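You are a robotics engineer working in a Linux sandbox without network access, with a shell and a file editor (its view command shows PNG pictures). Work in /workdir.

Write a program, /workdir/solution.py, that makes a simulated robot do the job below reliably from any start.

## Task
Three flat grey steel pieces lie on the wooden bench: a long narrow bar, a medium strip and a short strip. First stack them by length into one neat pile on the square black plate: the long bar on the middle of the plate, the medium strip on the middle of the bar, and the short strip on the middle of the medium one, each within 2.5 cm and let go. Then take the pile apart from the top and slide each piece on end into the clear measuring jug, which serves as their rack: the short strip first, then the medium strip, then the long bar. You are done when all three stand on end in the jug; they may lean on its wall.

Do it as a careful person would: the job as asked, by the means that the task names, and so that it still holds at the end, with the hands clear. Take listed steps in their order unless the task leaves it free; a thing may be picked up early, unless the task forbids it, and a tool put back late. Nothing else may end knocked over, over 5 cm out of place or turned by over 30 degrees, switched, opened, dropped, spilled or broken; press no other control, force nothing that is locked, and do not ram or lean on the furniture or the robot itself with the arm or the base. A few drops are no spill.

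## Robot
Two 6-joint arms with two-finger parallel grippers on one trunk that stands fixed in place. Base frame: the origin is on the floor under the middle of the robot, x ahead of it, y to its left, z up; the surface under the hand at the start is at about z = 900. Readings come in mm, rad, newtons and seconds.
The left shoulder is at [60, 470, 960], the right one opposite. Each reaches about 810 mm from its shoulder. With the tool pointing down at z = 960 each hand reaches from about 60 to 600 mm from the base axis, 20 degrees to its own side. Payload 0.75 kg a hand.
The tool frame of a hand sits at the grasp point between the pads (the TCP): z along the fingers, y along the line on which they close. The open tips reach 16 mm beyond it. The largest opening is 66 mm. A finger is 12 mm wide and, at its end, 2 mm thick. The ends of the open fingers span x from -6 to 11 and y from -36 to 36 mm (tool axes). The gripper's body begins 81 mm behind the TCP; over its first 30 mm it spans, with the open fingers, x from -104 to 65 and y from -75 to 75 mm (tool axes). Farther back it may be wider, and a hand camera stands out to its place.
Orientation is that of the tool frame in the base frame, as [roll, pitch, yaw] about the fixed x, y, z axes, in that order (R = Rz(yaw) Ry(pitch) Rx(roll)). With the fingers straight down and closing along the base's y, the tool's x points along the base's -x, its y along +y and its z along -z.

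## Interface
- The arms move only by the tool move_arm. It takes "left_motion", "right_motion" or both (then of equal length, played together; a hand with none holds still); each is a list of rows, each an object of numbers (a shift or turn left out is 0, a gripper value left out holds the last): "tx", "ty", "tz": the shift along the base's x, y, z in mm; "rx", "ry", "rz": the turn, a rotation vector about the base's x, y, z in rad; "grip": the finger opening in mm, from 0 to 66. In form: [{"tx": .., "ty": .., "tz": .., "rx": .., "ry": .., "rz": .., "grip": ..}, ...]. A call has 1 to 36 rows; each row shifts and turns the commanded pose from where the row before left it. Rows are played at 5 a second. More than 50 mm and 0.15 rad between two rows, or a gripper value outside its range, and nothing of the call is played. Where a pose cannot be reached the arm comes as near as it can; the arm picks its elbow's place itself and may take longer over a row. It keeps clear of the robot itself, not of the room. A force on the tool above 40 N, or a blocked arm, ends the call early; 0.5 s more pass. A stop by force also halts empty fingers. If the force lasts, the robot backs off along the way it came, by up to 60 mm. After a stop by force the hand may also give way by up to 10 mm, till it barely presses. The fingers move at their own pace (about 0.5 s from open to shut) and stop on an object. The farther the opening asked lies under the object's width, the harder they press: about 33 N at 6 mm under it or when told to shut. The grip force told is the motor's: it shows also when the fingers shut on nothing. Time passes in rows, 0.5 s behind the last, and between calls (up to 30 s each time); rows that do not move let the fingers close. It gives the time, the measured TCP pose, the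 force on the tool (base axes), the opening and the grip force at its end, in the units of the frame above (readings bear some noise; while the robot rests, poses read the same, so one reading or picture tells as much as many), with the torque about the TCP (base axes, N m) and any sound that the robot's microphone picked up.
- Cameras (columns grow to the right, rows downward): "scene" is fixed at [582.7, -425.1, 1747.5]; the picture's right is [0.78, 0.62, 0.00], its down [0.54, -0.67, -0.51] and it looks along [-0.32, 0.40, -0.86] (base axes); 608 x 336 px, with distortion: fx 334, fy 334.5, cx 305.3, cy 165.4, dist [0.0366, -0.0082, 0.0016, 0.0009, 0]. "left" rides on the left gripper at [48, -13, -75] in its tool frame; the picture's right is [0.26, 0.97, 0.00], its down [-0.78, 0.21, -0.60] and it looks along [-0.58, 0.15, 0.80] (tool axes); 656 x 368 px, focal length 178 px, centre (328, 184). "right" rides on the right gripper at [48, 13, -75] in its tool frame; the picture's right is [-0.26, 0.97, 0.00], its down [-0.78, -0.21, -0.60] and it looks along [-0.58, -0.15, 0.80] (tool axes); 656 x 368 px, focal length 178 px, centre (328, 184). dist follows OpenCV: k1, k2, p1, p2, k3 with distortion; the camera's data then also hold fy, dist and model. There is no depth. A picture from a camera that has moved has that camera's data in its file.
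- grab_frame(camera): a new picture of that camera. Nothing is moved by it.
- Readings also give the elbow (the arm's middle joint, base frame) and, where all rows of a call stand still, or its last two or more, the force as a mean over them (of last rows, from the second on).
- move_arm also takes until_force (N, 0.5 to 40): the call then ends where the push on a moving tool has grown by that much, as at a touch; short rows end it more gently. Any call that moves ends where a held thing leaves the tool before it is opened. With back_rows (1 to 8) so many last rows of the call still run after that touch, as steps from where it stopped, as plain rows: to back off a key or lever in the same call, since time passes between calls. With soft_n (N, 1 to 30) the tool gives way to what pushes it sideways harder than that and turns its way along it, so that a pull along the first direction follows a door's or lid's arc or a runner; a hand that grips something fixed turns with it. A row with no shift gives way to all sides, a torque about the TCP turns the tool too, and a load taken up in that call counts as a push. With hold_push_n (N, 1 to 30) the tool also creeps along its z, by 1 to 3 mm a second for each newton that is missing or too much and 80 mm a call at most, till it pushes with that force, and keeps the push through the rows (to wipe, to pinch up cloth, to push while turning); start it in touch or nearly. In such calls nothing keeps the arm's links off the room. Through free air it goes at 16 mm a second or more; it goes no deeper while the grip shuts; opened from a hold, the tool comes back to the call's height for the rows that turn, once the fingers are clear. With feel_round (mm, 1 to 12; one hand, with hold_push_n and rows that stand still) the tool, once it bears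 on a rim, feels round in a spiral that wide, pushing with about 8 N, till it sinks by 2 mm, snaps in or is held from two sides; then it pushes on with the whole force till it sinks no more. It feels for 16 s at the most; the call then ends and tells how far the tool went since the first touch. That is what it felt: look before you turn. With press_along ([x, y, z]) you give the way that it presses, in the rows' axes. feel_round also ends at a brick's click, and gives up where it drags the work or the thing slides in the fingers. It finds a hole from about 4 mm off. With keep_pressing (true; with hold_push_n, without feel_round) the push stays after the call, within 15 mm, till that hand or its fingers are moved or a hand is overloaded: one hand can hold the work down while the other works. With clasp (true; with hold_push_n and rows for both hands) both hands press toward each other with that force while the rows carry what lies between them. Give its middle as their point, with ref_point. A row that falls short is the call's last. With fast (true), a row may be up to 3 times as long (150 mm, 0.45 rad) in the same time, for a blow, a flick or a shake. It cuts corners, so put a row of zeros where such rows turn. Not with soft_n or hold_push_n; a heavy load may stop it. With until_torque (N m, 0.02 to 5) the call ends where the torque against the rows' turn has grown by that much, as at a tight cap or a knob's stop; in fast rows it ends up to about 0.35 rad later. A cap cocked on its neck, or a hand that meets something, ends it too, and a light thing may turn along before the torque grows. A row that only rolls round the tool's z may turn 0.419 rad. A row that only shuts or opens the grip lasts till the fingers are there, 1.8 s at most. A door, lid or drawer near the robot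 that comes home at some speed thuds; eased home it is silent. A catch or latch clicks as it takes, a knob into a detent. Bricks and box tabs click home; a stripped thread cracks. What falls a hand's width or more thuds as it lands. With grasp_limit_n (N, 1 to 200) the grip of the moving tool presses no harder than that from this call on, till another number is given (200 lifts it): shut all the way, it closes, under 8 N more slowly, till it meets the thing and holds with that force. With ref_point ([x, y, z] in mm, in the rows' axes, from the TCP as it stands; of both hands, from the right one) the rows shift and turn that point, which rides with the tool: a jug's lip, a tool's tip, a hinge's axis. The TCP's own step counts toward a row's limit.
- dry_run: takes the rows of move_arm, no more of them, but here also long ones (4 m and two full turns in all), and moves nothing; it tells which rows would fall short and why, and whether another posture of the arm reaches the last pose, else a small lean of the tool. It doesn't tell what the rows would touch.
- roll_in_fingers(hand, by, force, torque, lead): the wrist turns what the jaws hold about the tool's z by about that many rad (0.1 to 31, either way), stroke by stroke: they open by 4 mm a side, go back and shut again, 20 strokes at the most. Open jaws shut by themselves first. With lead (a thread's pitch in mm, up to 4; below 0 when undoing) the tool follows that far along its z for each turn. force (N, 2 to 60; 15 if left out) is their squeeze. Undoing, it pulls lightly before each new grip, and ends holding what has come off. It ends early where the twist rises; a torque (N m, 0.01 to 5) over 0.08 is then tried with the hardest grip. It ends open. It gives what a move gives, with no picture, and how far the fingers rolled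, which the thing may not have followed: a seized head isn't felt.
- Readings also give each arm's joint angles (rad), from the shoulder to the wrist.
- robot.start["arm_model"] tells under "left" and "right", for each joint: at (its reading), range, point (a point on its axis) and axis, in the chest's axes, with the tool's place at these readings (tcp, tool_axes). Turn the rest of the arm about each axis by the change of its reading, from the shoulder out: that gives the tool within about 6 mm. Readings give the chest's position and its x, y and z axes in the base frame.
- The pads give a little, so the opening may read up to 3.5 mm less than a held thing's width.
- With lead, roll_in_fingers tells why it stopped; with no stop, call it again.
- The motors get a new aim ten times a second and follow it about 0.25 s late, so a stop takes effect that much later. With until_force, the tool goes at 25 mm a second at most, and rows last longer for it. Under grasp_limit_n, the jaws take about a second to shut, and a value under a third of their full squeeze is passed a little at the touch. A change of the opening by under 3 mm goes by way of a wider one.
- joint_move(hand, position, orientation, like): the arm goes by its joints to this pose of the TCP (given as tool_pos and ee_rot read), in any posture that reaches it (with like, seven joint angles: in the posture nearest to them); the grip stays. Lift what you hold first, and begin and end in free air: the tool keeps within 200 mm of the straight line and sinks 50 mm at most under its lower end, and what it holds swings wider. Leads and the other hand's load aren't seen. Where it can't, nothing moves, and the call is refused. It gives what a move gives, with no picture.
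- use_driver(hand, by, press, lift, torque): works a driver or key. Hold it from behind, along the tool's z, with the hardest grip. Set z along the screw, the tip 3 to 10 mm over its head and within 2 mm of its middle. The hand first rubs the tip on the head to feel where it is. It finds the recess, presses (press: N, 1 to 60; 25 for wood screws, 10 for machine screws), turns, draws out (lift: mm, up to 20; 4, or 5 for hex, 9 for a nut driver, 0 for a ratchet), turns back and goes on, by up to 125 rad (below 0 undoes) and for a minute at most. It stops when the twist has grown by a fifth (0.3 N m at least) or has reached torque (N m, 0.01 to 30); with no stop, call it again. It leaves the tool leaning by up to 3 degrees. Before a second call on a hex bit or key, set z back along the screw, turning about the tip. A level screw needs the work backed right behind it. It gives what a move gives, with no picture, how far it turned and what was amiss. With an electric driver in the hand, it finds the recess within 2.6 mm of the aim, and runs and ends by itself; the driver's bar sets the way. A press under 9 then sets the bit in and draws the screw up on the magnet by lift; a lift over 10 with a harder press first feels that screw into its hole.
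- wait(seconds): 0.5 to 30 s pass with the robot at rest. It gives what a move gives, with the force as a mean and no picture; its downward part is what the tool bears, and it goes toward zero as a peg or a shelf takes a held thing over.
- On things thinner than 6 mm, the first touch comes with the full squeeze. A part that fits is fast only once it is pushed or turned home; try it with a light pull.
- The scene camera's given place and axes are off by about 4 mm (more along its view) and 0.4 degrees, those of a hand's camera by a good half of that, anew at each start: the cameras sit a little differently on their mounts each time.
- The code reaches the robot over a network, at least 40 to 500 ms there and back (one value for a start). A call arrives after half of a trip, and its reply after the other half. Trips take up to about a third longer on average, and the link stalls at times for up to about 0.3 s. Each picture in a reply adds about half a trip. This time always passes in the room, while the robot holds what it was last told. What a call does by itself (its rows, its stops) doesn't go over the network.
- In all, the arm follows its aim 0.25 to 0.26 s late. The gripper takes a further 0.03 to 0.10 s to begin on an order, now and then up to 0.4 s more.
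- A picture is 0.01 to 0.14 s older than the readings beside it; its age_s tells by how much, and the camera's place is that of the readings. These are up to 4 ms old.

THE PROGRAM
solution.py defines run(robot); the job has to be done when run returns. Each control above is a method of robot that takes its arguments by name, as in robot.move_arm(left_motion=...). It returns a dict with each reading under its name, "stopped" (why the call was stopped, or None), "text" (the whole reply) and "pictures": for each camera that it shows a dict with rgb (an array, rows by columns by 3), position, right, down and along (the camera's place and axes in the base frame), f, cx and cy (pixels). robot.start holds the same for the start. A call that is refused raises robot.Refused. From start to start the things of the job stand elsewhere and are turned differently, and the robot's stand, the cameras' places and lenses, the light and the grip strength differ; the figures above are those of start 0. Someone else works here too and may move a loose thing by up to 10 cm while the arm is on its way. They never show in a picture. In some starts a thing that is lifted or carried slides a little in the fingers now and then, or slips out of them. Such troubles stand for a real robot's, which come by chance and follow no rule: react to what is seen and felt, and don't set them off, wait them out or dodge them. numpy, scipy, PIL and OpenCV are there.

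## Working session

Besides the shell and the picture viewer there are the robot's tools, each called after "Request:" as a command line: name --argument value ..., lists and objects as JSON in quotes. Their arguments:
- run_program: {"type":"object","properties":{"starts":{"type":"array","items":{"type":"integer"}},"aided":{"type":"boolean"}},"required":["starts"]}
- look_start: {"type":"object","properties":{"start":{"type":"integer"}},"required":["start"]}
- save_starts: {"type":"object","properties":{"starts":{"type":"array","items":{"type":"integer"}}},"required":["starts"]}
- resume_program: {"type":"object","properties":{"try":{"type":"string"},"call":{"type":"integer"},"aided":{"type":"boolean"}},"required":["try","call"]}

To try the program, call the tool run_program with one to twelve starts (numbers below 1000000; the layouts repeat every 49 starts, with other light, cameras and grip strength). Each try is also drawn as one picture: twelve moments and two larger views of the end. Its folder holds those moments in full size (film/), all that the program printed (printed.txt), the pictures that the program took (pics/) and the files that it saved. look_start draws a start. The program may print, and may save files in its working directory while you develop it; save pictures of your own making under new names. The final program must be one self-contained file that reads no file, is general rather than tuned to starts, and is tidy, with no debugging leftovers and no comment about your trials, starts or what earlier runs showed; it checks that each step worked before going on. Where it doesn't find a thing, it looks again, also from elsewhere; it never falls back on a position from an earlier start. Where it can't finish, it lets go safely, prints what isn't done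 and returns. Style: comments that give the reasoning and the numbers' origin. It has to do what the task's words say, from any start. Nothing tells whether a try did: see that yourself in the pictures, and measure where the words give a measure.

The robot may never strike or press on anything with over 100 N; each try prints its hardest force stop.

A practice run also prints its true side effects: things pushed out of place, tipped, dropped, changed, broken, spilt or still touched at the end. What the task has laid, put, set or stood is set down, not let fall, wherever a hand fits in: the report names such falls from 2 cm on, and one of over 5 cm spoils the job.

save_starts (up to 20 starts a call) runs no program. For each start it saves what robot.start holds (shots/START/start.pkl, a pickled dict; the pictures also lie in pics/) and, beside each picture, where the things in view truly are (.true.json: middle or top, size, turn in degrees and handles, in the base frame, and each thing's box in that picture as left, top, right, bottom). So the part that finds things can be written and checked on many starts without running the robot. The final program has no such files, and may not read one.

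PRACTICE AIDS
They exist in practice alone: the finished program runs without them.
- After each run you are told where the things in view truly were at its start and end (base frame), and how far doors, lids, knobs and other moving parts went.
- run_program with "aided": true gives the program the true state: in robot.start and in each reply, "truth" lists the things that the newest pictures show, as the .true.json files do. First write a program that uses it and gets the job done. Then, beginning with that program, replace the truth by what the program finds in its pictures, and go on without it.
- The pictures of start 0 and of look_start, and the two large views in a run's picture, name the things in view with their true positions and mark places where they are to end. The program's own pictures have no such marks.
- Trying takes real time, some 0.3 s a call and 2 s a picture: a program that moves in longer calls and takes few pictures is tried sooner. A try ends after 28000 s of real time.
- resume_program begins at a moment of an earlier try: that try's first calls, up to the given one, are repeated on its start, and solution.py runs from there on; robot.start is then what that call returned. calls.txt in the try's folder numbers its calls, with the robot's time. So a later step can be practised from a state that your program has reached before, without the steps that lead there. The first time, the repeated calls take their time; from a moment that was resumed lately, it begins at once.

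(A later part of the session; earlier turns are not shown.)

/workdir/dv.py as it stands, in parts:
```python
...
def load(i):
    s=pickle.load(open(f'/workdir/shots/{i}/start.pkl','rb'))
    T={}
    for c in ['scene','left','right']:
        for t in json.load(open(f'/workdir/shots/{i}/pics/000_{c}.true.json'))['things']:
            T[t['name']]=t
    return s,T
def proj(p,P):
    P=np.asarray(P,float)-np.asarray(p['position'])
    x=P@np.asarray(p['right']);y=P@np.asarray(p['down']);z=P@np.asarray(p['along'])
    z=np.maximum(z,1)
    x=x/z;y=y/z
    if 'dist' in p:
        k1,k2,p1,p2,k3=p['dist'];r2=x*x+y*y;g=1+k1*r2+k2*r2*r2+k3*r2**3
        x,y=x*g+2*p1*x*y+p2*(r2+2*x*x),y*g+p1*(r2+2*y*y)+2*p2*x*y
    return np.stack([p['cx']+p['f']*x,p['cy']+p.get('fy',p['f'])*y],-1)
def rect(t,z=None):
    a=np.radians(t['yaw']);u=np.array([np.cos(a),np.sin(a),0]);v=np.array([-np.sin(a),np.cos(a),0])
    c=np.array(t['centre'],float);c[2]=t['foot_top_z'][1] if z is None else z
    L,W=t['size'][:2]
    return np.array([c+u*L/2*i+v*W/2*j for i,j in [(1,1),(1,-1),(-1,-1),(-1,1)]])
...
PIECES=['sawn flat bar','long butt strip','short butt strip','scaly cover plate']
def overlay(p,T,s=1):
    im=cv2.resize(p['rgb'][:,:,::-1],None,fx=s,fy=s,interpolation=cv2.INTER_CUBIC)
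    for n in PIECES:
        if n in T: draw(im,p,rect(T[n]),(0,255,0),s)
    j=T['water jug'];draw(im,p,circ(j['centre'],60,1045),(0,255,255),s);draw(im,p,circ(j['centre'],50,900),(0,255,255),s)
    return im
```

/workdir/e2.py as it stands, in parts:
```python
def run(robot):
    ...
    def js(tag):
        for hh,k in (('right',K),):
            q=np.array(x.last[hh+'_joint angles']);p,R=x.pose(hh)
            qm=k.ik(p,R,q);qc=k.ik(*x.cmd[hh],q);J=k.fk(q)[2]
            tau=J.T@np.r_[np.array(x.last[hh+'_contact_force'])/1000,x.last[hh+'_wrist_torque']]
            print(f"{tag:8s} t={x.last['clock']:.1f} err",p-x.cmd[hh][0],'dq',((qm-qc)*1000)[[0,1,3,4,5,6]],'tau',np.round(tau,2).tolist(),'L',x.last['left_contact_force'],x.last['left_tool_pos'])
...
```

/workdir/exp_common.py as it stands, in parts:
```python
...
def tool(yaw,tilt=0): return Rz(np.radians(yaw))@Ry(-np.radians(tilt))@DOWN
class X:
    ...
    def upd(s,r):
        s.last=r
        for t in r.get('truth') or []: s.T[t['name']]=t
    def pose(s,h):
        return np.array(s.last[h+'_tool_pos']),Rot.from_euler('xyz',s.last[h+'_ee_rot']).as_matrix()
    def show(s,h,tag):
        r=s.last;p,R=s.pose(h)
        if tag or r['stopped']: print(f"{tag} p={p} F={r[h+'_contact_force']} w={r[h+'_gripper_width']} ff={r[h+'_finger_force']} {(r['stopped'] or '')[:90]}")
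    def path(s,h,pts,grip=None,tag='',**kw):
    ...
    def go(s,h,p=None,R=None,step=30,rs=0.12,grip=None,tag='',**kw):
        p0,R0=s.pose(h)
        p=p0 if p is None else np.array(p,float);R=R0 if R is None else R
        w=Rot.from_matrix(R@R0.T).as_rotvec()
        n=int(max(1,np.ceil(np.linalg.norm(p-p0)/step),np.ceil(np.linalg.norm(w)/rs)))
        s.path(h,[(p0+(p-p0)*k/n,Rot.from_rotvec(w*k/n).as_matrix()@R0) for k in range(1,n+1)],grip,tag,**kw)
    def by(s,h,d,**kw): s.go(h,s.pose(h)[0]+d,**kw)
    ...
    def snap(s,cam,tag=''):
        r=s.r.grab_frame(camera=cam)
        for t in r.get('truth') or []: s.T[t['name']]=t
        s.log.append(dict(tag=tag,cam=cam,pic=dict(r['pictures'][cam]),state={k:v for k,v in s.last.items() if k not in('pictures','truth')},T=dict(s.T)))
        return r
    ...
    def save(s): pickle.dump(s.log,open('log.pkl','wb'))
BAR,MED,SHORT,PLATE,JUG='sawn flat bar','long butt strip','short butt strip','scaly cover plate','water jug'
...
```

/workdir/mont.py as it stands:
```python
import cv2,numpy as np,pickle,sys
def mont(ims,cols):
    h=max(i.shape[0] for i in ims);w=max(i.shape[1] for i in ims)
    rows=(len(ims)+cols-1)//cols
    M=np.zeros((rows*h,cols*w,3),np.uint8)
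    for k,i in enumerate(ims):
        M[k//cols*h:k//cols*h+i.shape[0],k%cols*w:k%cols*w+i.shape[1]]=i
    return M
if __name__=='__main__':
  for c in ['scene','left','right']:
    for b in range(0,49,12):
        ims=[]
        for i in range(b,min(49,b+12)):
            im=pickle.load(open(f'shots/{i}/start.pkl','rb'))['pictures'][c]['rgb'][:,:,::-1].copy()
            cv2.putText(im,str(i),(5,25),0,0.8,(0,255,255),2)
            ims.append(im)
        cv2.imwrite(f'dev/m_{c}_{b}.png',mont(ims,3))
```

Request:
run_program --starts '[8]' --aided true

```text
start 8: the program ran to its end; ended at 94 s after 65 calls; force stops 0; side effects: butt left is still touched; picture: runs/007_start8/film.png
truly, at the start (base frame, mm): sawn flat bar middle [363.0, -189.0, 905.0], turned 180.0 degrees; scaly cover plate middle [477.0, -68.0, 903.0], turned -5.0 degrees; long butt strip middle [376.0, -280.0, 904.0], turned 180.0 degrees; short butt strip middle [532.0, 314.0, 904.0], turned 180.0 degrees; jug top [432.0, 126.0, 904.0], turned -149.0 degrees; water jug middle [420.0, 118.0, 972.0], turned -149.0 degrees
truly, at the end (base frame, mm): sawn flat bar middle [363.0, -189.0, 905.0], turned 180.0 degrees; scaly cover plate middle [477.0, -68.0, 903.0], turned -5.0 degrees; long butt strip middle [507.0, -278.0, 1034.0], turned -180.0 degrees; short butt strip middle [515.0, 376.0, 904.0], turned 178.0 degrees; steel offcut middle [737.0, 233.0, 918.0], turned -110.0 degrees; safety goggles middle [760.0, 450.0, 937.0], turned -90.0 degrees; steel offcut middle [735.0, 187.0, 918.0], turned 30.0 degrees; scrap dish middle [760.0, 210.0, 921.0], turned 180.0 degrees; steel offcut middle [784.0, 233.0, 918.0], turned 180.0 degrees; water jug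 middle [420.0, 118.0, 972.0], turned -149.0 degrees; steel offcut middle [787.0, 186.0, 918.0], turned -40.0 degrees; sanding block middle [749.0, -400.0, 915.0], turned 180.0 degrees; lid middle [750.0, -10.0, 1019.0], turned 180.0 degrees; tin of primer middle [750.0, -10.0, 958.0], turned 180.0 degrees
ng  [378.0, -278.0, 915.0] yaw -179.0 tilt 8 [900.0, 930.0]
a20 p=[ 332.  -281.3  962. ] F=[-1.0, 1.7, -14.0] w=49.6 ff=32.3 
    long  [383.0, -281.0, 929.0] yaw 179.0 tilt 19 [900.0, 959.0]
a30 p=[ 343.4 -280.3  987.4] F=[3.6, 2.9, -8.5] w=49.5 ff=31.9 
    long  [389.0, -279.0, 944.0] yaw 180.0 tilt 30 [903.0, 986.0]
a45 p=[ 363.6 -280.8 1012.5] F=[-14.2, -8.1, -11.1] w=49.5 ff=31.4 
    long  [409.0, -279.0, 968.0] yaw 180.0 tilt 32 [924.0, 1012.0]
a60 p=[ 390.8 -280.3 1033.5] F=[-14.9, -7.4, -12.1] w=49.5 ff=31.5 
    long  [436.0, -278.0, 989.0] yaw -180.0 tilt 32 [945.0, 1032.0]
a75 p=[ 424.9 -280.7 1046.8] F=[-5.8, -2.3, -6.1] w=49.5 ff=32.1 
    long  [470.0, -279.0, 1002.0] yaw -180.0 tilt 32 [958.0, 1046.0]
a90 p=[ 459.9 -282.5 1051.8] F=[-18.6, -9.2, -13.9] w=49.5 ff=31.5 
    long  [506.0, -281.0, 1008.0] yaw -180.0 tilt 31 [964.0, 1051.0]
    long  [506.0, -281.0, 1008.0] yaw -180.0 tilt 31 [964.0, 1051.0]
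lift p=[ 459.8 -281.4 1080.5] F=[-19.5, -10.5, -16.2] w=49.5 ff=31.9 
    long  [506.0, -280.0, 1036.0] yaw -180.0 tilt 32 [993.0, 1080.0]
    long  [507.0, -278.0, 1037.0] yaw -179.0 tilt 32 [993.0, 1080.0]
pre settled 2 [ 0.5 -0.7 -0.2]
touch [922.9 919.8 919.3 918.9] [1.2, -0.1, 14.1]
close p=[485.  306.1 918. ] F=[-0.4, -3.8, 8.8] w=0.1 ff=26.1 
    short [515.0, 376.0, 904.0] yaw 178.0 tilt 0 [900.0, 908.0]
a10 p=[487.8 309.4 932.3] F=[-9.5, 4.8, -5.3] w=0.1 ff=26.1 
    short [515.0, 376.0, 904.0] yaw 178.0 tilt 0 [900.0, 908.0]
a20 p=[491.3 304.2 950.1] F=[-1.2, -0.7, -9.4] w=0.1 ff=25.8 
    short [515.0, 376.0, 904.0] yaw 178.0 tilt 0 [900.0, 908.0]
a30 p=[499.3 305.7 972.4] F=[-2.7, -0.1, -9.3] w=0.1 ff=25.8 
    short [515.0, 376.0, 904.0] yaw 178.0 tilt 0 [900.0, 908.0]
a45 p=[516.2 306.  993.3] F=[-15.3, 6.2, -5.2] w=0.1 ff=25.8 
    short [515.0, 376.0, 904.0] yaw 178.0 tilt 0 [900.0, 908.0]
a60 p=[ 537.6  305.7 1009.4] F=[-18.0, 5.5, -6.9] w=0.1 ff=26.1 
    short [515.0, 376.0, 904.0] yaw 178.0 tilt 0 [900.0, 908.0]
a75 p=[ 563.8  305.7 1017.9] F=[-15.1, 4.9, -7.2] w=0.1 ff=25.6 
    short [515.0, 376.0, 904.0] yaw 178.0 tilt 0 [900.0, 908.0]
a90 p=[ 591.1  307.  1022.9] F=[-23.6, 8.1, -10.1] w=0.1 ff=25.8 
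    short [515.0, 376.0, 904.0] yaw 178.0 tilt 0 [900.0, 908.0]
    short [515.0, 376.0, 904.0] yaw 178.0 tilt 0 [900.0, 908.0]
lift p=[ 591.4  306.7 1053.7] F=[-27.2, 9.4, -11.4] w=0.1 ff=25.7 
    short [515.0, 376.0, 904.0] yaw 178.0 tilt 0 [900.0, 908.0]
    short [515.0, 376.0, 904.0] yaw 178.0 tilt 0 [900.0, 908.0]
```

```bash
cd /workdir; head -6 runs/007_start8/printed.txt; python3 -c "
from dv import *
L=pickle.load(open('runs/007_start8/log.pkl','rb'))
print([(k,l['cam']) for k,l in enumerate(L)])
cv2.imwrite('dev/a.png',mont([L[k]['pic']['rgb'][:,:,::-1] for k in [0,1,3,4,6,10]],3))
"
```

```text
pre settled 5 [ 0.1 -0.1 -0.6]
touch [928.2 926.2 923.6 920.7 918.3 917.2 917.2] [3.2, 2.5, 22.9]
close p=[ 323.5 -281.1  917. ] F=[-1.3, -7.6, 20.6] w=50.4 ff=33.2 
    long  [377.0, -279.0, 904.0] yaw -180.0 tilt 0 [900.0, 908.0]
a10 p=[ 324.4 -279.8  935.6] F=[-4.4, -1.6, -11.4] w=49.8 ff=32.8 
    long  [378.0, -278.0, 915.0] yaw -179.0 tilt 8 [900.0, 930.0]
[(0, 'right'), (1, 'right'), (2, 'right'), (3, 'right'), (4, 'scene'), (5, 'right'), (6, 'left'), (7, 'left'), (8, 'left'), (9, 'left'), (10, 'scene'), (11, 'left')]
```

View /workdir/dev/a.png

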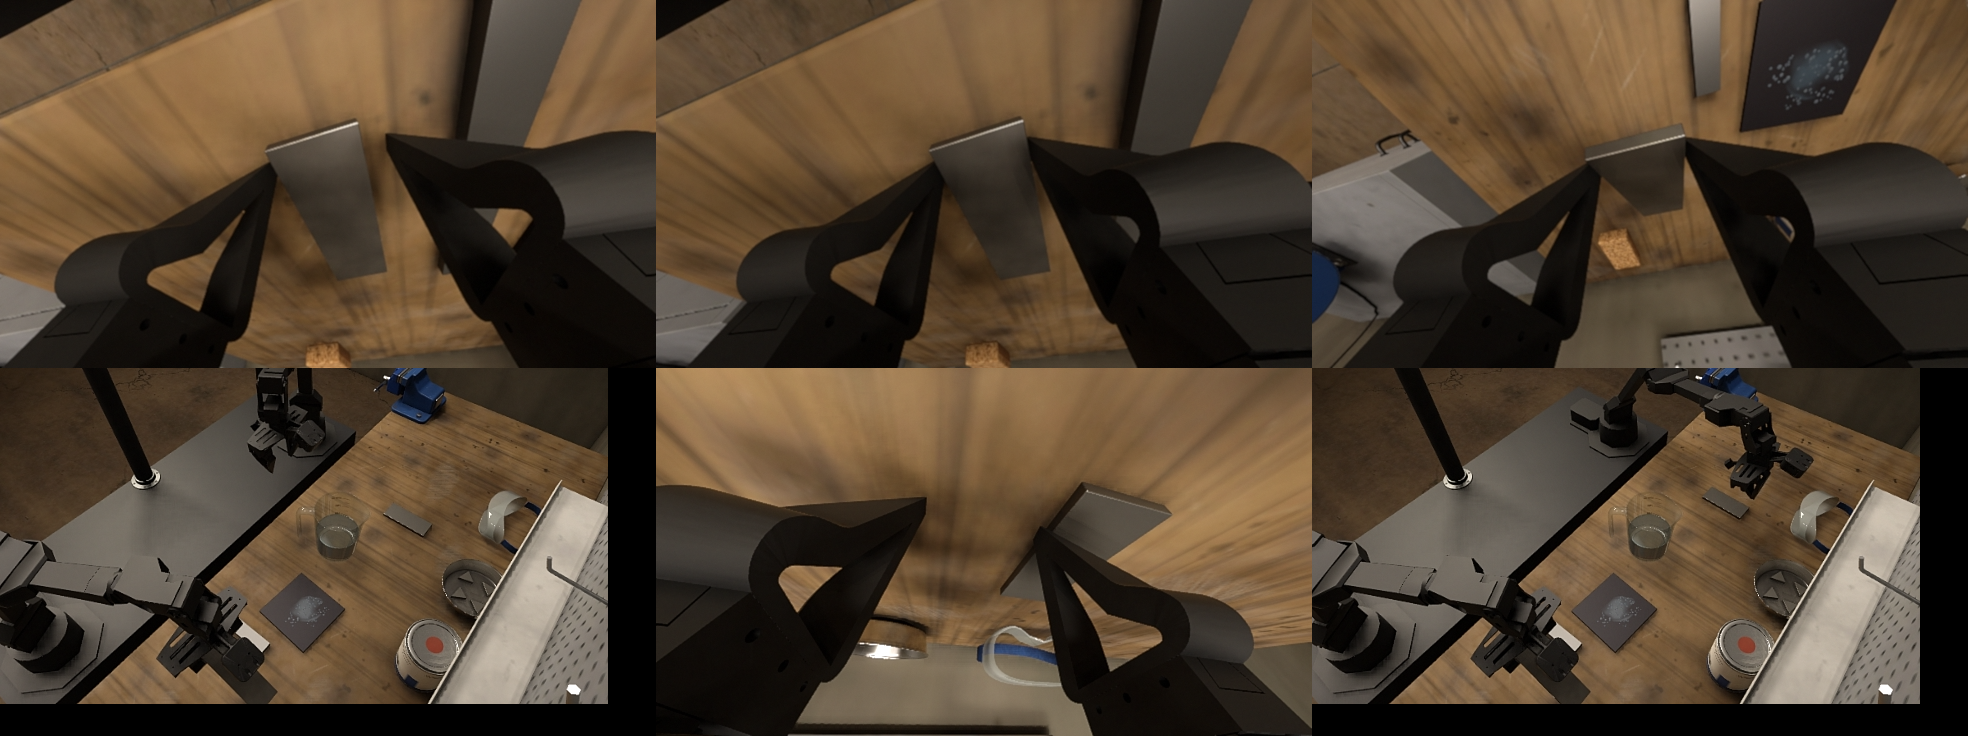

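```bash
cd /workdir; cat > kin.py <<'E'
SH={'left':np.array([60,470,960.]),'right':np.array([60,-470,960.])}
def wrist_dist(h,p,R): return np.linalg.norm(np.array(p)-199.7*R[:,2]-SH[h])
def az(h,p): return np.degrees(np.arctan2(p[1]-SH[h][1],p[0]-60))
E
cat > e4.py <<'E'
def run(robot):
    x=X(robot);rng=np.random.default_rng(int(abs(x.T[PLATE]['centre'][0])))
    park={'left':[300,560,1180],'right':[300,-560,1180]}
    for h in park: x.by(h,[0,0,60]);x.go(h,park[h],tool(0,20),step=45)
    x.snap('scene','parked')
    for h in park:
        c=np.array(x.T[PLATE]['centre']);n=0
        for k in range(2000):
            a=az(h,c);yaw=a+rng.uniform(-70,70);tilt=rng.uniform(-15,50);R=tool(yaw,tilt)
            z=rng.uniform(1110,1180)
            look=R@np.array([-np.sin(.2),0,np.cos(.2)])
            cam=c+np.r_[rng.uniform(-90,90,2),0]-look*(z+50-900)/(-look[2])
            p=cam-R@np.array([48,0,-75])
            if p[2]<1110 or wrist_dist(h,p,R)>585 or wrist_dist(h,p,R)<330 or p[0]<200: continue
            x.go(h,p,R,step=45);x.upd(robot.wait(seconds=.5));x.snap(h,'cal');n+=1
            if n==12: break
        x.go(h,park[h],tool(0,20),step=45)
    x.go('right',[330,-90,1150],tool(0,0));x.go('left',[330,130,1130],tool(-90,45));x.snap('left','other')
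    x.go('right',[330,-90,1150],tool(90,0));x.snap('left','other')
    x.save()
E
cat exp_common.py kin.py e4.py > solution.py
```

```text
(no output)
```

Request:
run_program --starts '[0,4,13,27]' --aided true

```text
start 0: the program ran to its end; ended at 129 s after 84 calls; force stops 0; side effects: none; picture: runs/008_start0/film.png
truly, at the start (base frame, mm): sawn flat bar middle [341.0, -247.0, 905.0], turned 180.0 degrees; scaly cover plate middle [390.0, -137.0, 903.0], turned 180.0 degrees; long butt strip middle [469.0, -309.0, 904.0], turned 180.0 degrees; short butt strip middle [384.0, 268.0, 904.0], turned 180.0 degrees; water jug middle [349.0, 60.0, 972.0], turned -136.0 degrees; sanding block middle [700.0, -467.0, 915.0], turned 180.0 degrees
truly, at the end (base frame, mm): sawn flat bar middle [341.0, -247.0, 905.0], turned 180.0 degrees; scaly cover plate middle [390.0, -137.0, 903.0], turned 180.0 degrees; long butt strip middle [469.0, -309.0, 904.0], turned 180.0 degrees; short butt strip middle [384.0, 268.0, 904.0], turned 180.0 degrees; water jug middle [349.0, 60.0, 972.0], turned -136.0 degrees; lid middle [750.0, -10.0, 1019.0], turned 180.0 degrees
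truly, parts that move: vice jaw slides from 0 (shut) to 80 (open) mm: -0 at the start, -0 to -0 on the way, -0 at the end; vice screw bar turns from 0 (shut) to 200 (open) degrees: -0 at the start, -0 to -0 on the way, -0 at the end

start 4: the program ran to its end; ended at 110 s after 84 calls; force stops 0; side effects: none; picture: runs/008_start4/film.png
truly, at the start (base frame, mm): sawn flat bar middle [374.0, -10.0, 905.0], turned -180.0 degrees; scaly cover plate middle [484.0, 143.0, 903.0], turned -172.0 degrees; long butt strip middle [503.0, -152.0, 904.0], turned -180.0 degrees; short butt strip middle [479.0, 472.0, 904.0], turned -180.0 degrees; water jug middle [343.0, 321.0, 972.0], turned 162.0 degrees; steel offcut middle [737.0, 283.0, 918.0], turned -110.0 degrees; steel offcut middle [735.0, 237.0, 918.0], turned 30.0 degrees; scrap dish middle [760.0, 260.0, 921.0], turned -180.0 degrees; safety goggles middle [760.0, 500.0, 937.0], turned -90.0 degrees; steel offcut middle [784.0, 283.0, 918.0], turned -180.0 degrees; steel offcut middle [787.0, 236.0, 918.0], turned -40.0 degrees; lid middle [750.0, 40.0, 1019.0], turned -180.0 degrees
truly, at the end (base frame, mm): sawn flat bar middle [374.0, -10.0, 905.0], turned -180.0 degrees; scaly cover plate middle [484.0, 143.0, 903.0], turned -172.0 degrees; long butt strip middle [503.0, -152.0, 904.0], turned -180.0 degrees; short butt strip middle [479.0, 472.0, 904.0], turned -180.0 degrees; water jug middle [343.0, 321.0, 972.0], turned 162.0 degrees; lid middle [750.0, 40.0, 1019.0], turned -180.0 degrees
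truly, parts that move: vice jaw slides from 0 (shut) to 80 (open) mm: -0 at the start, -0 to -0 on the way, -0 at the end; vice screw bar turns from 0 (shut) to 200 (open) degrees: -0 at the start, -0 to -0 on the way, -0 at the end; left fitting bench drawer slides from 0 (shut) to 415 (open) mm: 0 at the start, 0 to 0 on the way, 0 at the end

start 13: the program ran to its end; ended at 103 s after 84 calls; force stops 0; side effects: none; picture: runs/008_start13/film.png
truly, at the start (base frame, mm): sawn flat bar middle [496.0, -238.0, 905.0], turned -180.0 degrees; scaly cover plate middle [436.0, -73.0, 903.0], turned -138.0 degrees; long butt strip middle [379.0, -389.0, 904.0], turned -180.0 degrees; short butt strip middle [453.0, 253.0, 904.0], turned -180.0 degrees; jug top [451.0, 115.0, 904.0], turned 176.0 degrees; water jug middle [436.0, 116.0, 972.0], turned 176.0 degrees; right fitting bench drawer middle [498.0, -179.0, 778.0], slid to 0.0 (shut 0.0, open 415.0)
truly, at the end (base frame, mm): sawn flat bar middle [496.0, -238.0, 905.0], turned -180.0 degrees; scaly cover plate middle [436.0, -73.0, 903.0], turned -138.0 degrees; long butt strip middle [379.0, -389.0, 904.0], turned -180.0 degrees; short butt strip middle [453.0, 253.0, 904.0], turned -180.0 degrees; water jug middle [436.0, 116.0, 972.0], turned 176.0 degrees
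truly, parts that move: right fitting bench drawer slides from 0 (shut) to 415 (open) mm: 0 at the start, 0 to 0 on the way, 0 at the end; vice jaw slides from 0 (shut) to 80 (open) mm: -0 at the start, -0 to -0 on the way, -0 at the end; vice screw bar turns from 0 (shut) to 200 (open) degrees: -0 at the start, -0 to -0 on the way, -0 at the end

start 27: the program ran to its end; ended at 100 s after 84 calls; force stops 0; side effects: none; picture: runs/008_start27/film.png
truly, at the start (base frame, mm): sawn flat bar middle [347.0, -61.0, 905.0], turned -180.0 degrees; scaly cover plate middle [493.0, 69.0, 903.0], turned 136.0 degrees; long butt strip middle [379.0, -164.0, 904.0], turned -180.0 degrees; short butt strip middle [389.0, 390.0, 904.0], turned -180.0 degrees; water jug middle [435.0, 241.0, 972.0], turned 0.0 degrees
truly, at the end (base frame, mm): sawn flat bar middle [347.0, -61.0, 905.0], turned -180.0 degrees; scaly cover plate middle [493.0, 69.0, 903.0], turned 136.0 degrees; long butt strip middle [379.0, -164.0, 904.0], turned -180.0 degrees; short butt strip middle [389.0, 390.0, 904.0], turned -180.0 degrees; water jug middle [435.0, 241.0, 972.0], turned 0.0 degrees; lid middle [750.0, -60.0, 1019.0], turned -180.0 degrees
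truly, parts that move: vice jaw slides from 0 (shut) to 80 (open) mm: -0 at the start, -0 to -0 on the way, -0 at the end; vice screw bar turns from 0 (shut) to 200 (open) degrees: -0 at the start, -0 to -0 on the way, -0 at the end; left fitting bench drawer slides from 0 (shut) to 415 (open) mm: 0 at the start, 0 to 0 on the way, 0 at the end
```

```bash
cd /workdir; python3 -c "
from dv import *
L=pickle.load(open('runs/008_start13/log.pkl','rb'))
print(len(L))
def b(k,g=1):
    im=L[k]['pic']['rgb'][:,:,::-1].astype(float)/255
    return (np.clip(im*g,0,1)**(1 if g==1 else .6)*255).astype(np.uint8)
cv2.imwrite('dev/a.png',mont([b(0),b(2),b(5),b(14),b(25,2),b(26,2)],3))
"
```

```text
27
```

View /workdir/dev/a.png

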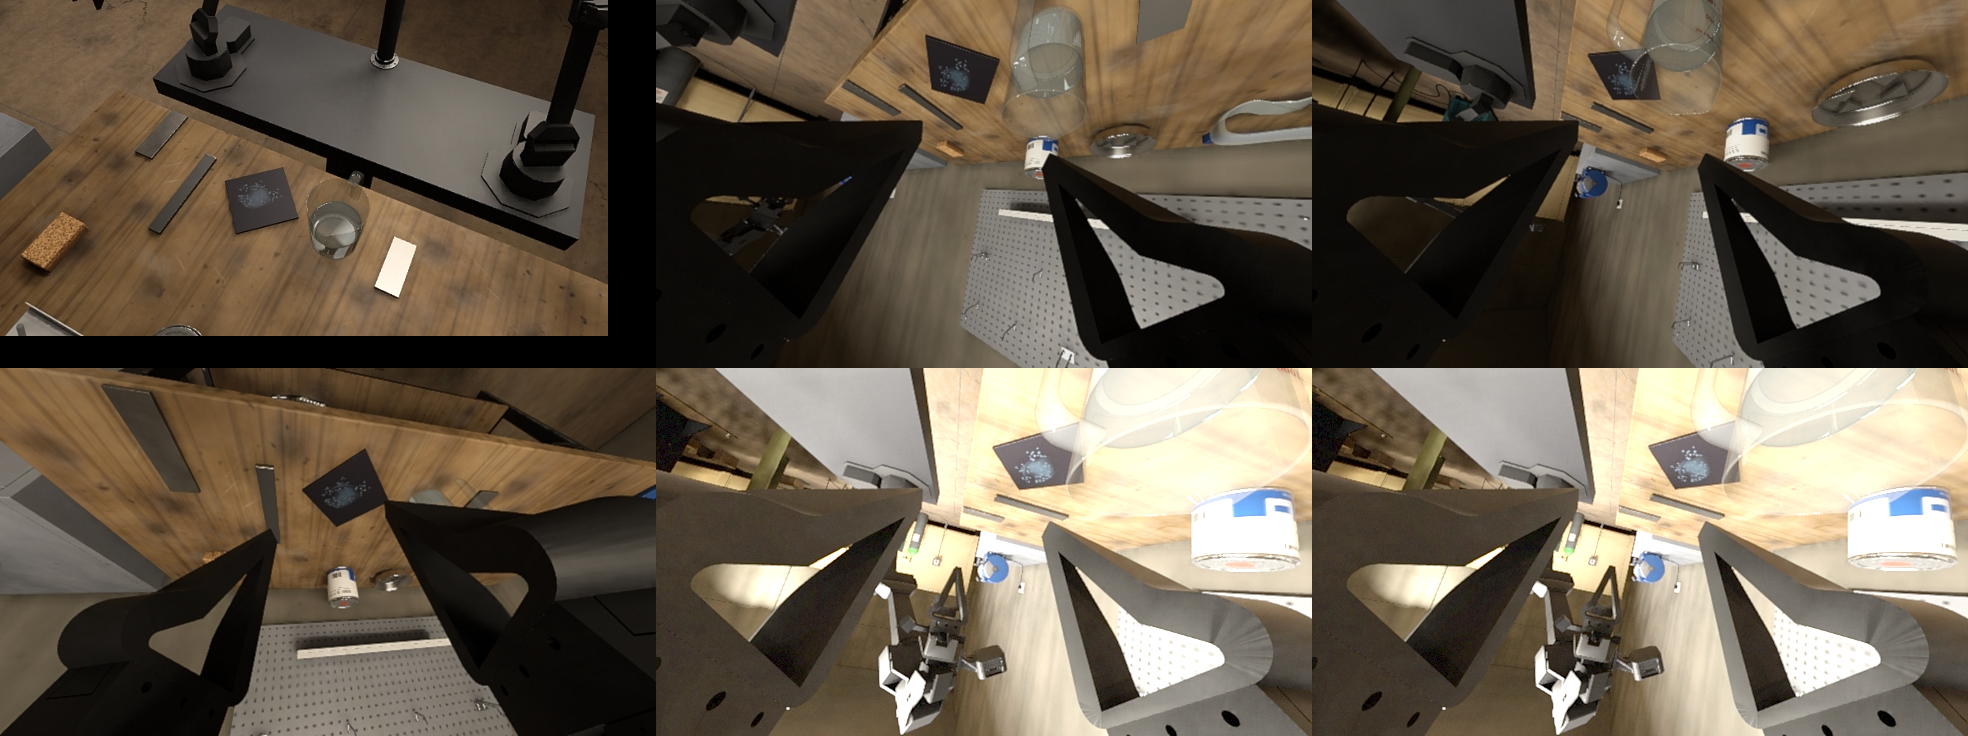

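View /workdir/runs/008_start13/film.png

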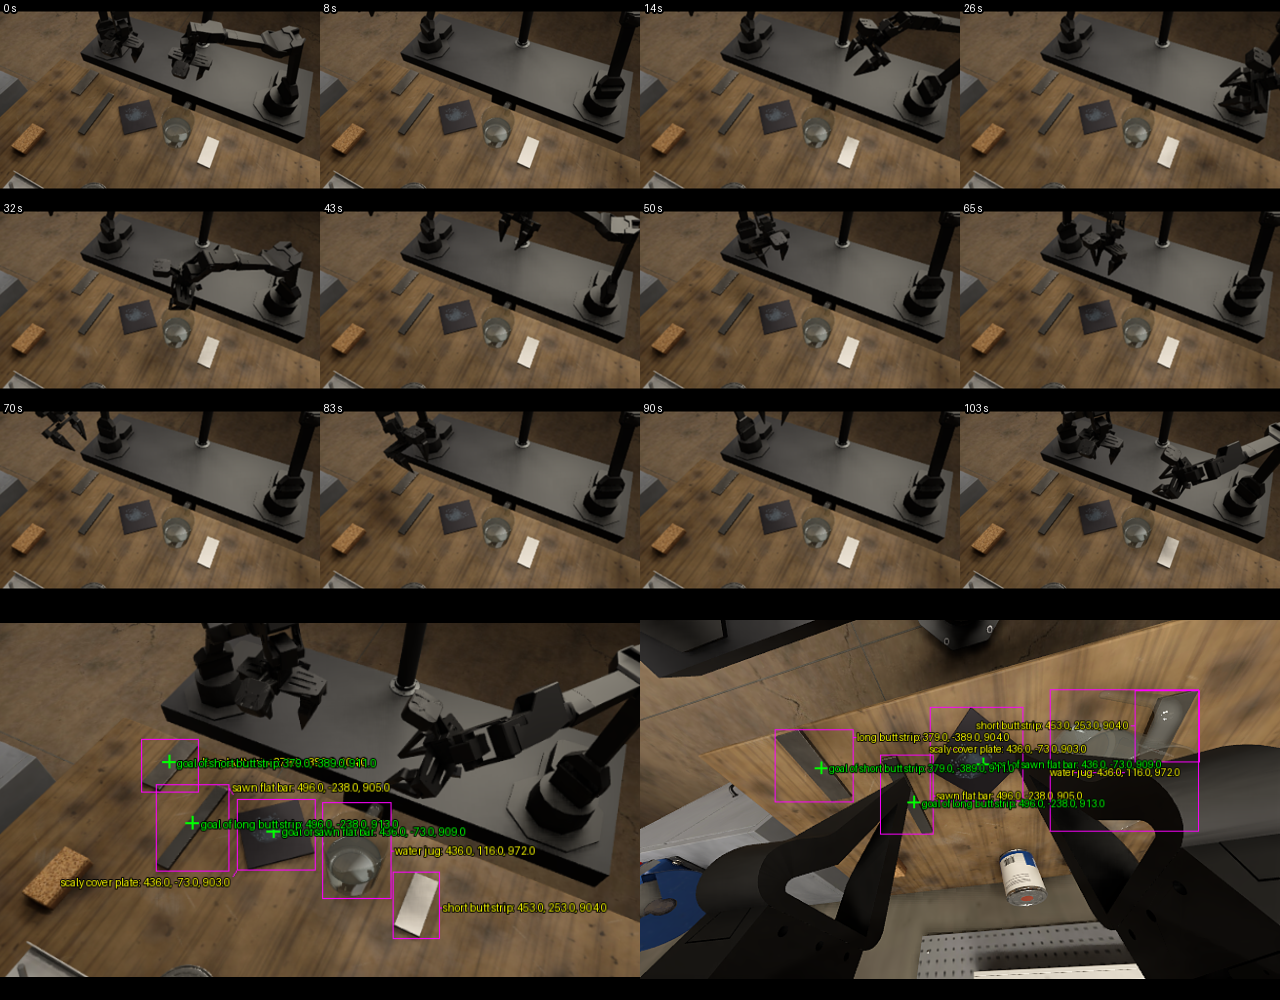

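```bash
cd /workdir; cat > fit0.py <<'E'
"""offline: true camera pose from known objects"""
from dv import *
from scipy.spatial.transform import Rotation as Rot
from scipy.optimize import least_squares
np.set_printoptions(precision=2,suppress=True,linewidth=200)
def campose(p): 
    A=np.array([p['right'],p['down'],p['along']]).T;u,_,v=np.linalg.svd(A);return np.array(p['position'],float),u@v
def toolpose(s,h): return np.array(s[h+'_tool_pos']),Rot.from_euler('xyz',s[h+'_ee_rot']).as_matrix()
def pj(p,c,A,P):
    q=(P-c)@A;z=np.maximum(q[...,2],1)
    return np.stack([p['cx']+p['f']*q[...,0]/z,p['cy']+p['f']*q[...,1]/z],-1)
def samp(im,uv):
    sh=uv.shape[:-1];uv=uv.reshape(-1,2);n=len(uv);m=(n+999)//1000*1000
    U=np.zeros((m,2),np.float32);U[:n]=uv
    o=cv2.remap(im,U.reshape(-1,1000,2),None,cv2.INTER_LINEAR,borderMode=cv2.BORDER_REPLICATE)
    return o.reshape(m,-1)[:n].reshape(*sh,*im.shape[2:])
def fmask(p,Cm,Am,w):
    m=np.zeros(p['rgb'].shape[:2],np.uint8)
    for sg in(-1,1):
        prof=[(16,-6,11,0,3),(-42,-14,22,3,23),(-55,-17,28,5,26),(-66,-17,26,5,26),(-70,-17,22,5,26),(-100,-30,21,5,26)]
        for a,b in zip(prof,prof[1:]):
            P=np.array([[x,sg*(w/2+y),z] for z,x0,x1,y0,y1 in(a,b) for x in(x0,x1) for y in(y0,y1)],float)
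            uv=pj(p,Cm,Am,P)
            cv2.fillConvexPoly(m,cv2.convexHull(np.clip(uv,-3000,3000).astype(np.int32)),1)
    return cv2.dilate(m,np.ones((13,13),np.uint8))
def edges(T,c,skip=()):
    P=[];D=[];N=[];K=[]
    for n in PIECES:
        if n not in T or n in skip: continue
        t=T[n];Q=rect(t);hgt=t['size'][2]
        for i in range(4):
            a,b=Q[i],Q[(i+1)%4];l=np.linalg.norm(b-a);d=(b-a)/l;o=(a+b)/2-Q.mean(0);o/=np.linalg.norm(o)
            s=np.arange(3,l-2,3.)[:,None];pts=a+s*d
            vis=(c-a)@o>0
            if n==PIECES[3]:
                if vis: pts=pts-[0,0,hgt]
                k=1
            else: k=0
            P.append(pts);D.append(np.tile(d,(len(s),1)));N.append(np.tile(o,(len(s),1)));K+=[k]*len(s)
    return np.vstack(P),np.vstack(D),np.vstack(N),np.array(K)
def fit(l,Cm,Am,skip=(),show=None):
    p=l['pic'];c0,A0=campose(p);h=l['cam'];T=l['T']
    rgb=cv2.GaussianBlur(p['rgb'].astype(np.float32),(0,0),.7)
    lum=np.log(rgb.sum(2)/3+8);chrom=(rgb[...,0]-rgb[...,2])/(rgb.sum(2)+20)
    F=np.dstack([chrom*5,lum]);m=fmask(p,Cm,Am,l['state'][h+'_gripper_width']).astype(np.float32)
    m[:3]=m[-3:]=1;m[:,:3]=m[:,-3:]=1
    Rt=A0@Am.T;t=c0-Rt@Cm
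    def cam(x):
        dR=Rot.from_rotvec(x[3:]).as_matrix();return t+x[:3]+dR@(c0-t),dR@A0
    P,D,N,K=edges(T,c0,skip)
    g=np.radians(np.arange(-8,8.1,1.));best=(-1e9,0)
    Ps,Ns,Ks=P[::3],N[::3],K[::3]
    W=np.stack(np.meshgrid(g,g,g),-1).reshape(-1,3);dR=Rot.from_rotvec(W).as_matrix()
    cs=t+dR@(c0-t);As=dR@A0
    def pp(Q):
        q=np.einsum('knj,kji->kni',Q[None]-cs[:,None],As);z=np.maximum(q[...,2],1)
        return np.stack([p['cx']+p['f']*q[...,0]/z,p['cy']+p['f']*q[...,1]/z],-1)
    a,b=pp(Ps-Ns*8),pp(Ps+Ns*8);Fb=cv2.GaussianBlur(F,(0,0),1)
    d=samp(Fb,b)-samp(Fb,a);v=(samp(m,a)+samp(m,b))<.1
    sc=(np.clip(np.where(Ks==0,d[...,0],d[...,1]),-1,1)*v).sum(1)
    x=np.r_[0,0,0,W[np.argmax(sc)]]
    for r in (8,6,4,3,2,2):
        c,A=cam(x);uv=pj(p,c,A,P);tn=pj(p,c,A,P+D)-uv;tn/=np.linalg.norm(tn,axis=1,keepdims=True)+1e-9
        n=np.c_[-tn[:,1],tn[:,0]];n*=np.sign(((pj(p,c,A,P+N)-uv)*n).sum(1))[:,None]
        ts=np.arange(-r-1,r+1.01,.25);S=uv[:,None]+ts[None,:,None]*n[:,None]
        pr=samp(rgb,S);ok=(samp(m,S).max(1)<.1)&((P-c)@A[:,2]>30)
        ch=pr[...,0]-pr[...,2];lu=pr.sum(2)/3
        inside=(ch[:,:3].mean(1)/lu[:,:3].mean(1))[:,None]
        f=np.where(K[:,None]==0,(ch/(lu+7)) if r>2 else ch-inside*lu,lu)
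        gr=f[:,8:]-f[:,:-8];k=gr.argmax(1);ok&=(k>0)&(k<gr.shape[1]-1);k=np.clip(k,1,gr.shape[1]-2);i=np.arange(len(k))
        y0,y1,y2=gr[i,k-1],gr[i,k],gr[i,k+1];off=ts[4:-4][k]+.25*.5*(y0-y2)/np.minimum(y0-2*y1+y2,-1e-6)
        tgt=uv+off[:,None]*n
        def res(x):
            c,A=cam(x);return np.r_[((pj(p,c,A,P[ok])-tgt[ok])*n[ok]).sum(1),x[:3]/30,x[3:]/.2]
        o=least_squares(res,x,loss='cauchy',f_scale=max(.3,r/6),x_scale=[1,1,1,.005,.005,.005]);x=o.x
    rr=o.fun[:-6];cov=np.linalg.inv(o.jac.T@o.jac+1e-9*np.eye(6))*.25*10
    if show is not None:
        c,A=cam(x);q=dict(p,position=c,right=A[:,0],down=A[:,1],along=A[:,2]);im=overlay(q,{**T,'water jug':jugtrue(T)});im[m>0]//=2;show.append(im)
    return dict(x=x,t=t,R=Rt,n=ok.sum(),med=np.median(abs(rr)),sd=np.sqrt(np.diag(cov)),cam=cam(x))
def jugtrue(T):
    j=dict(T['water jug']);a=np.radians(j['yaw']);j['centre']=list(np.array(j['centre'])-14.5*np.array([np.cos(a),np.sin(a),0]));return j
def mount(i,h):
    s,_=load(i%49);c,A=campose(s['pictures'][h]);t,R=toolpose(s,h);return R.T@(c-t),R.T@A
if __name__=='__main__':
  out={}
  for i in (0,4,13,27):
    L=pickle.load(open(f'runs/008_start{i}/log.pkl','rb'));sh=[]
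    for h in('left','right'):
        Cm,Am=mount(i,h);print(i,h,Cm,Am[:,2])
        for l in L:
            if l['cam']==h and l['tag']=='cal':
                r=fit(l,Cm,Am,show=sh);r['q']=l['state'][h+'_joint angles'];r['l']=l;out.setdefault((i,h),[]).append(r)
                if i in(0,13):print('  dp',r['x'][:3].round(1),'rot',np.degrees(r['x'][3:]).round(1),'tool dp',(r['R'].T@r['x'][:3]).round(1),'rot',np.degrees(r['R'].T@r['x'][3:]).round(1),r['n'],round(r['med'],2),r['sd'][:3].max().round(1))
    cv2.imwrite(f'dev/fit{i}.png',mont(sh[::3],3))
  pickle.dump(out,open('dev/cal.pkl','wb'))
E
python3 fit0.py
```

```text
0 left [ 48.21 -12.05 -75.54] [-0.58  0.15  0.8 ]
  dp [0.6 4.8 0.7] rot [-0.7 -1.7 -0. ] tool dp [ 1.4  4.4 -1.8] rot [-0.3 -1.8  0.2] 441 0.26 2.8
  dp [  7.    1.8 -10.1] rot [0.8 0.8 0.3] tool dp [9.2 6.8 4.8] rot [ 0.4  0.6 -0.9] 423 0.23 7.3
  dp [3.2 3.  5.2] rot [ 0.4 -0.7  0.5] tool dp [-0.4  4.2 -5.4] rot [-0.9  0.2 -0.2] 408 0.21 4.0
  dp [1.5 2.  0.6] rot [-0.1 -1.4  0.4] tool dp [-0.1  2.6 -0.6] rot [-0.9 -1.1 -0. ] 243 0.16 1.9
  dp [ 6.8  4.  -1.4] rot [ 0.4 -0.2  0.7] tool dp [ 4.9  6.3 -1.3] rot [-0.5  0.4 -0.5] 402 0.23 6.5
  dp [-0.1  5.2 -5. ] rot [ 1.  -0.1  1.1] tool dp [ 7.2 -0.9  0.4] rot [-0.7  1.  -0.8] 460 0.27 7.7
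  dp [ 5.4  3.5 -7.3] rot [0.6 0.2 0.9] tool dp [8.1 4.4 3.2] rot [-0.3  0.5 -1. ] 455 0.25 7.3
  dp [1.8 0.7 0.9] rot [ 0.9 -0.6  0.7] tool dp [-0.8  1.9 -0.3] rot [-1.2  0.5  0.2] 445 0.28 4.5
  dp [-0.2  2.   8.1] rot [-0.  -0.9  0.5] tool dp [-3.9  1.5 -7.3] rot [-0.8 -0.7  0. ] 457 0.23 2.7
  dp [ 8.9  4.3 -0.4] rot [0.3 0.1 0.3] tool dp [ 2.9  9.4 -1. ] rot [-0.1  0.3 -0.3] 365 0.24 5.2
  dp [3.5 2.3 2.3] rot [ 0.3 -0.7  0.7] tool dp [-0.5  4.1 -2.4] rot [-1.   0.  -0.2] 466 0.22 3.0
  dp [3.  6.6 5.3] rot [ 0.3 -0.4 -0. ] tool dp [-0.7  5.7 -6.9] rot [-0.3  0.1  0.3] 461 0.25 4.0
0 right [ 47.86  10.88 -75.6 ] [-0.58 -0.15  0.8 ]
  dp [ 4.7  1.1 -8.4] rot [-4.7 -3.6  0.1] tool dp [ 1.5 -4.6  8.4] rot [ 3.5  4.6 -1.3] 254 0.15 3.5
  dp [ 1.3  1.6 -8.6] rot [-4.8 -3.3 -0.7] tool dp [ 0.9 -0.6  8.8] rot [ 4.7  3.5 -0.9] 144 0.12 4.2
  dp [10.2  0.9 -2.8] rot [-5.3 -2.5 -0.7] tool dp [-8.2 -5.1  4.3] rot [ 5.8  1.  -0.3] 370 0.16 4.1
  dp [  2.    3.8 -15.9] rot [-5.9  1.8 -0.2] tool dp [ 7.5 -2.  14.5] rot [-0.9  6.   1.2] 545 0.25 3.4
  dp [ 8.7  0.6 -3.1] rot [-4.9 -3.  -0.3] tool dp [-4.2 -7.5  3.2] rot [4.8 3.1 0.2] 427 0.15 2.6
  dp [ 7.9 -0.9 -7.8] rot [-4.4 -3.2 -0.9] tool dp [ 0.9 -7.2  8.5] rot [ 4.7  2.  -1.8] 375 0.14 3.6
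  dp [ 6.  -1.5 -6.8] rot [-5.2 -2.9 -1.1] tool dp [ 0.6 -6.   6.9] rot [ 5.   3.4 -0.2] 513 0.19 4.4
  dp [  0.9  10.3 -13.5] rot [-6.1  2.7  0. ] tool dp [ 2.8 -4.  16.4] rot [-2.9  5.1  3.1] 512 0.24 3.1
  dp [ 6.9  3.1 -2.7] rot [-3.7 -4.3 -1.4] tool dp [-7.3  1.4  2.9] rot [ 4.6 -3.3  1.3] 372 0.21 1.5
  dp [-4.   8.7 -8.3] rot [-4.7  5.  -0.3] tool dp [ 0.3  5.3 11.4] rot [-2.2  5.7  3.1] 550 0.27 5.8
  dp [ -2.2   7.7 -14.4] rot [-5.9  1.2 -1. ] tool dp [ 3.7  1.3 16. ] rot [-0.7  5.7  2. ] 506 0.26 3.9
  dp [-1.7  1.  -5.8] rot [-4.3 -4.3 -1.6] tool dp [-1.1  1.4  5.9] rot [3.3 5.2 1.4] 511 0.23 3.7
4 left [ 47.03 -12.75 -75.15] [-0.58  0.15  0.8 ]
4 right [ 49.01  13.26 -75.68] [-0.58 -0.15  0.8 ]
13 left [ 46.77 -12.57 -75.43] [-0.58  0.15  0.8 ]
  dp [-2.8 -1.3  1.5] rot [0.2 0.5 0.4] tool dp [-1.4 -3.  -0.9] rot [ 0.2  0.3 -0.6] 450 0.18 3.0
  dp [ 6.3  0.6 -4. ] rot [-0.1  0.1  0.1] tool dp [0.  4.9 5.6] rot [ 0.   0.  -0.2] 485 0.26 2.6
  dp [ 6.2  1.8 -3.9] rot [ 0.  -0.1  0.4] tool dp [-0.8  5.2  5.4] rot [-0.3 -0.1 -0.3] 437 0.26 2.4
  dp [-4.5 -2.8  2.3] rot [-0.3  0.7  0.3] tool dp [-3.  -4.9  0. ] rot [ 0.3 -0.2 -0.7] 442 0.17 4.5
  dp [-4.4 -1.9  3.5] rot [0.1 0.3 0.3] tool dp [-2.8 -4.7 -2.2] rot [ 0.   0.1 -0.4] 373 0.17 4.7
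  dp [-2.7  0.6  7. ] rot [-0.1  1.  -0. ] tool dp [-4.3 -2.7 -5.6] rot [ 0.7  0.  -0.7] 452 0.18 6.2
  dp [-3.6 -2.5  0.7] rot [-0.1  0.8  0.3] tool dp [-2.9 -3.3  1. ] rot [ 0.5 -0.1 -0.7] 411 0.19 3.4
  dp [ 2.1 -3.2 -1.5] rot [0.1 0.4 0.2] tool dp [-2.7  0.9  3. ] rot [ 0.3  0.3 -0.3] 268 0.2 3.7
  dp [ 6.2  0.2 -4. ] rot [-0.2  0.4 -0.1] tool dp [-0.9  4.9  5.5] rot [ 0.4  0.1 -0.1] 262 0.21 2.8
  dp [ 5.1  0.7 -4.5] rot [-0.  -0.   0.2] tool dp [0.3 4.5 5.1] rot [-0.1 -0.  -0.1] 390 0.2 3.3
  dp [ 6.3  1.7 -4.1] rot [-0.1  0.1  0.3] tool dp [-1.1  5.5  5.3] rot [-0.   0.  -0.3] 351 0.22 2.8
  dp [ 6.   4.1 -2.7] rot [ 0.2 -0.6  0.6] tool dp [-2.   5.7  4.8] rot [-0.7 -0.5 -0.3] 496 0.21 2.3
13 right [ 49.16  13.83 -75.78] [-0.58 -0.15  0.8 ]
  dp [-4.8  2.3 -0.1] rot [ 1.5 -1.5 -1.1] tool dp [ 0.5  5.3 -0. ] rot [ 0.7 -2.   1. ] 368 0.2 1.6
  dp [-6.4  5.4  0.8] rot [ 1.4 -1.5 -0.5] tool dp [ 3.2  7.5 -2. ] rot [-0.5 -1.9  0.8] 395 0.17 2.3
  dp [-3.9 -3.6  1.7] rot [ 1.  -1.5 -2. ] tool dp [ 2.6  0.6 -4.9] rot [ 1.7 -1.8  1.1] 426 0.24 3.4
  dp [-6.3  4.2  1. ] rot [ 1.3 -1.7 -1.1] tool dp [ 0.2  7.6 -1.2] rot [ 0.8 -2.1  0.9] 371 0.2 3.8
  dp [-5.4  7.2  0.4] rot [ 1.2 -1.8 -0.1] tool dp [ 6.6  5.1 -3.4] rot [-1.5 -1.3  0.8] 441 0.18 1.4
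  dp [ 3.4 -3.8  0.7] rot [ 0.5 -0.3 -2. ] tool dp [ 2.4 -3.3 -3.1] rot [ 1.5 -0.5  1.4] 380 0.19 4.1
  dp [-6.6 -2.3  3.8] rot [ 0.5 -1.5 -2.4] tool dp [ 1.4  4.7 -6.3] rot [ 2.4 -1.2  1.1] 380 0.26 5.4
  dp [-8.   3.7  0.7] rot [ 1.7 -1.4 -0.4] tool dp [ 3.3  7.8 -2.9] rot [-0.2 -2.1  0.7] 412 0.19 1.9
  dp [-3.6  0.7  0.9] rot [ 1.7 -1.4 -1.4] tool dp [ 1.   3.4 -1.3] rot [ 0.7 -2.2  1.2] 292 0.16 2.3
  dp [-3.7  1.   1.5] rot [ 1.  -1.5 -2. ] tool dp [-0.9  3.8 -1.2] rot [ 2.  -1.2  1.3] 326 0.18 3.7
  dp [ 3.3 -8.1 10.4] rot [-0.3 -0.1 -2. ] tool dp [ -3.   -4.3 -12.5] rot [1.6 0.3 1.2] 371 0.2 7.5
  dp [-10.2   7.8  -1. ] rot [ 1.4 -1.5  0.2] tool dp [ 6.7 10.4 -3.5] rot [-0.8 -1.8  0.3] 573 0.2 2.4
27 left [ 47.06 -12.6  -75.56] [-0.58  0.15  0.8 ]
27 right [ 48.05  13.92 -75.64] [-0.57 -0.15  0.8 ]
```

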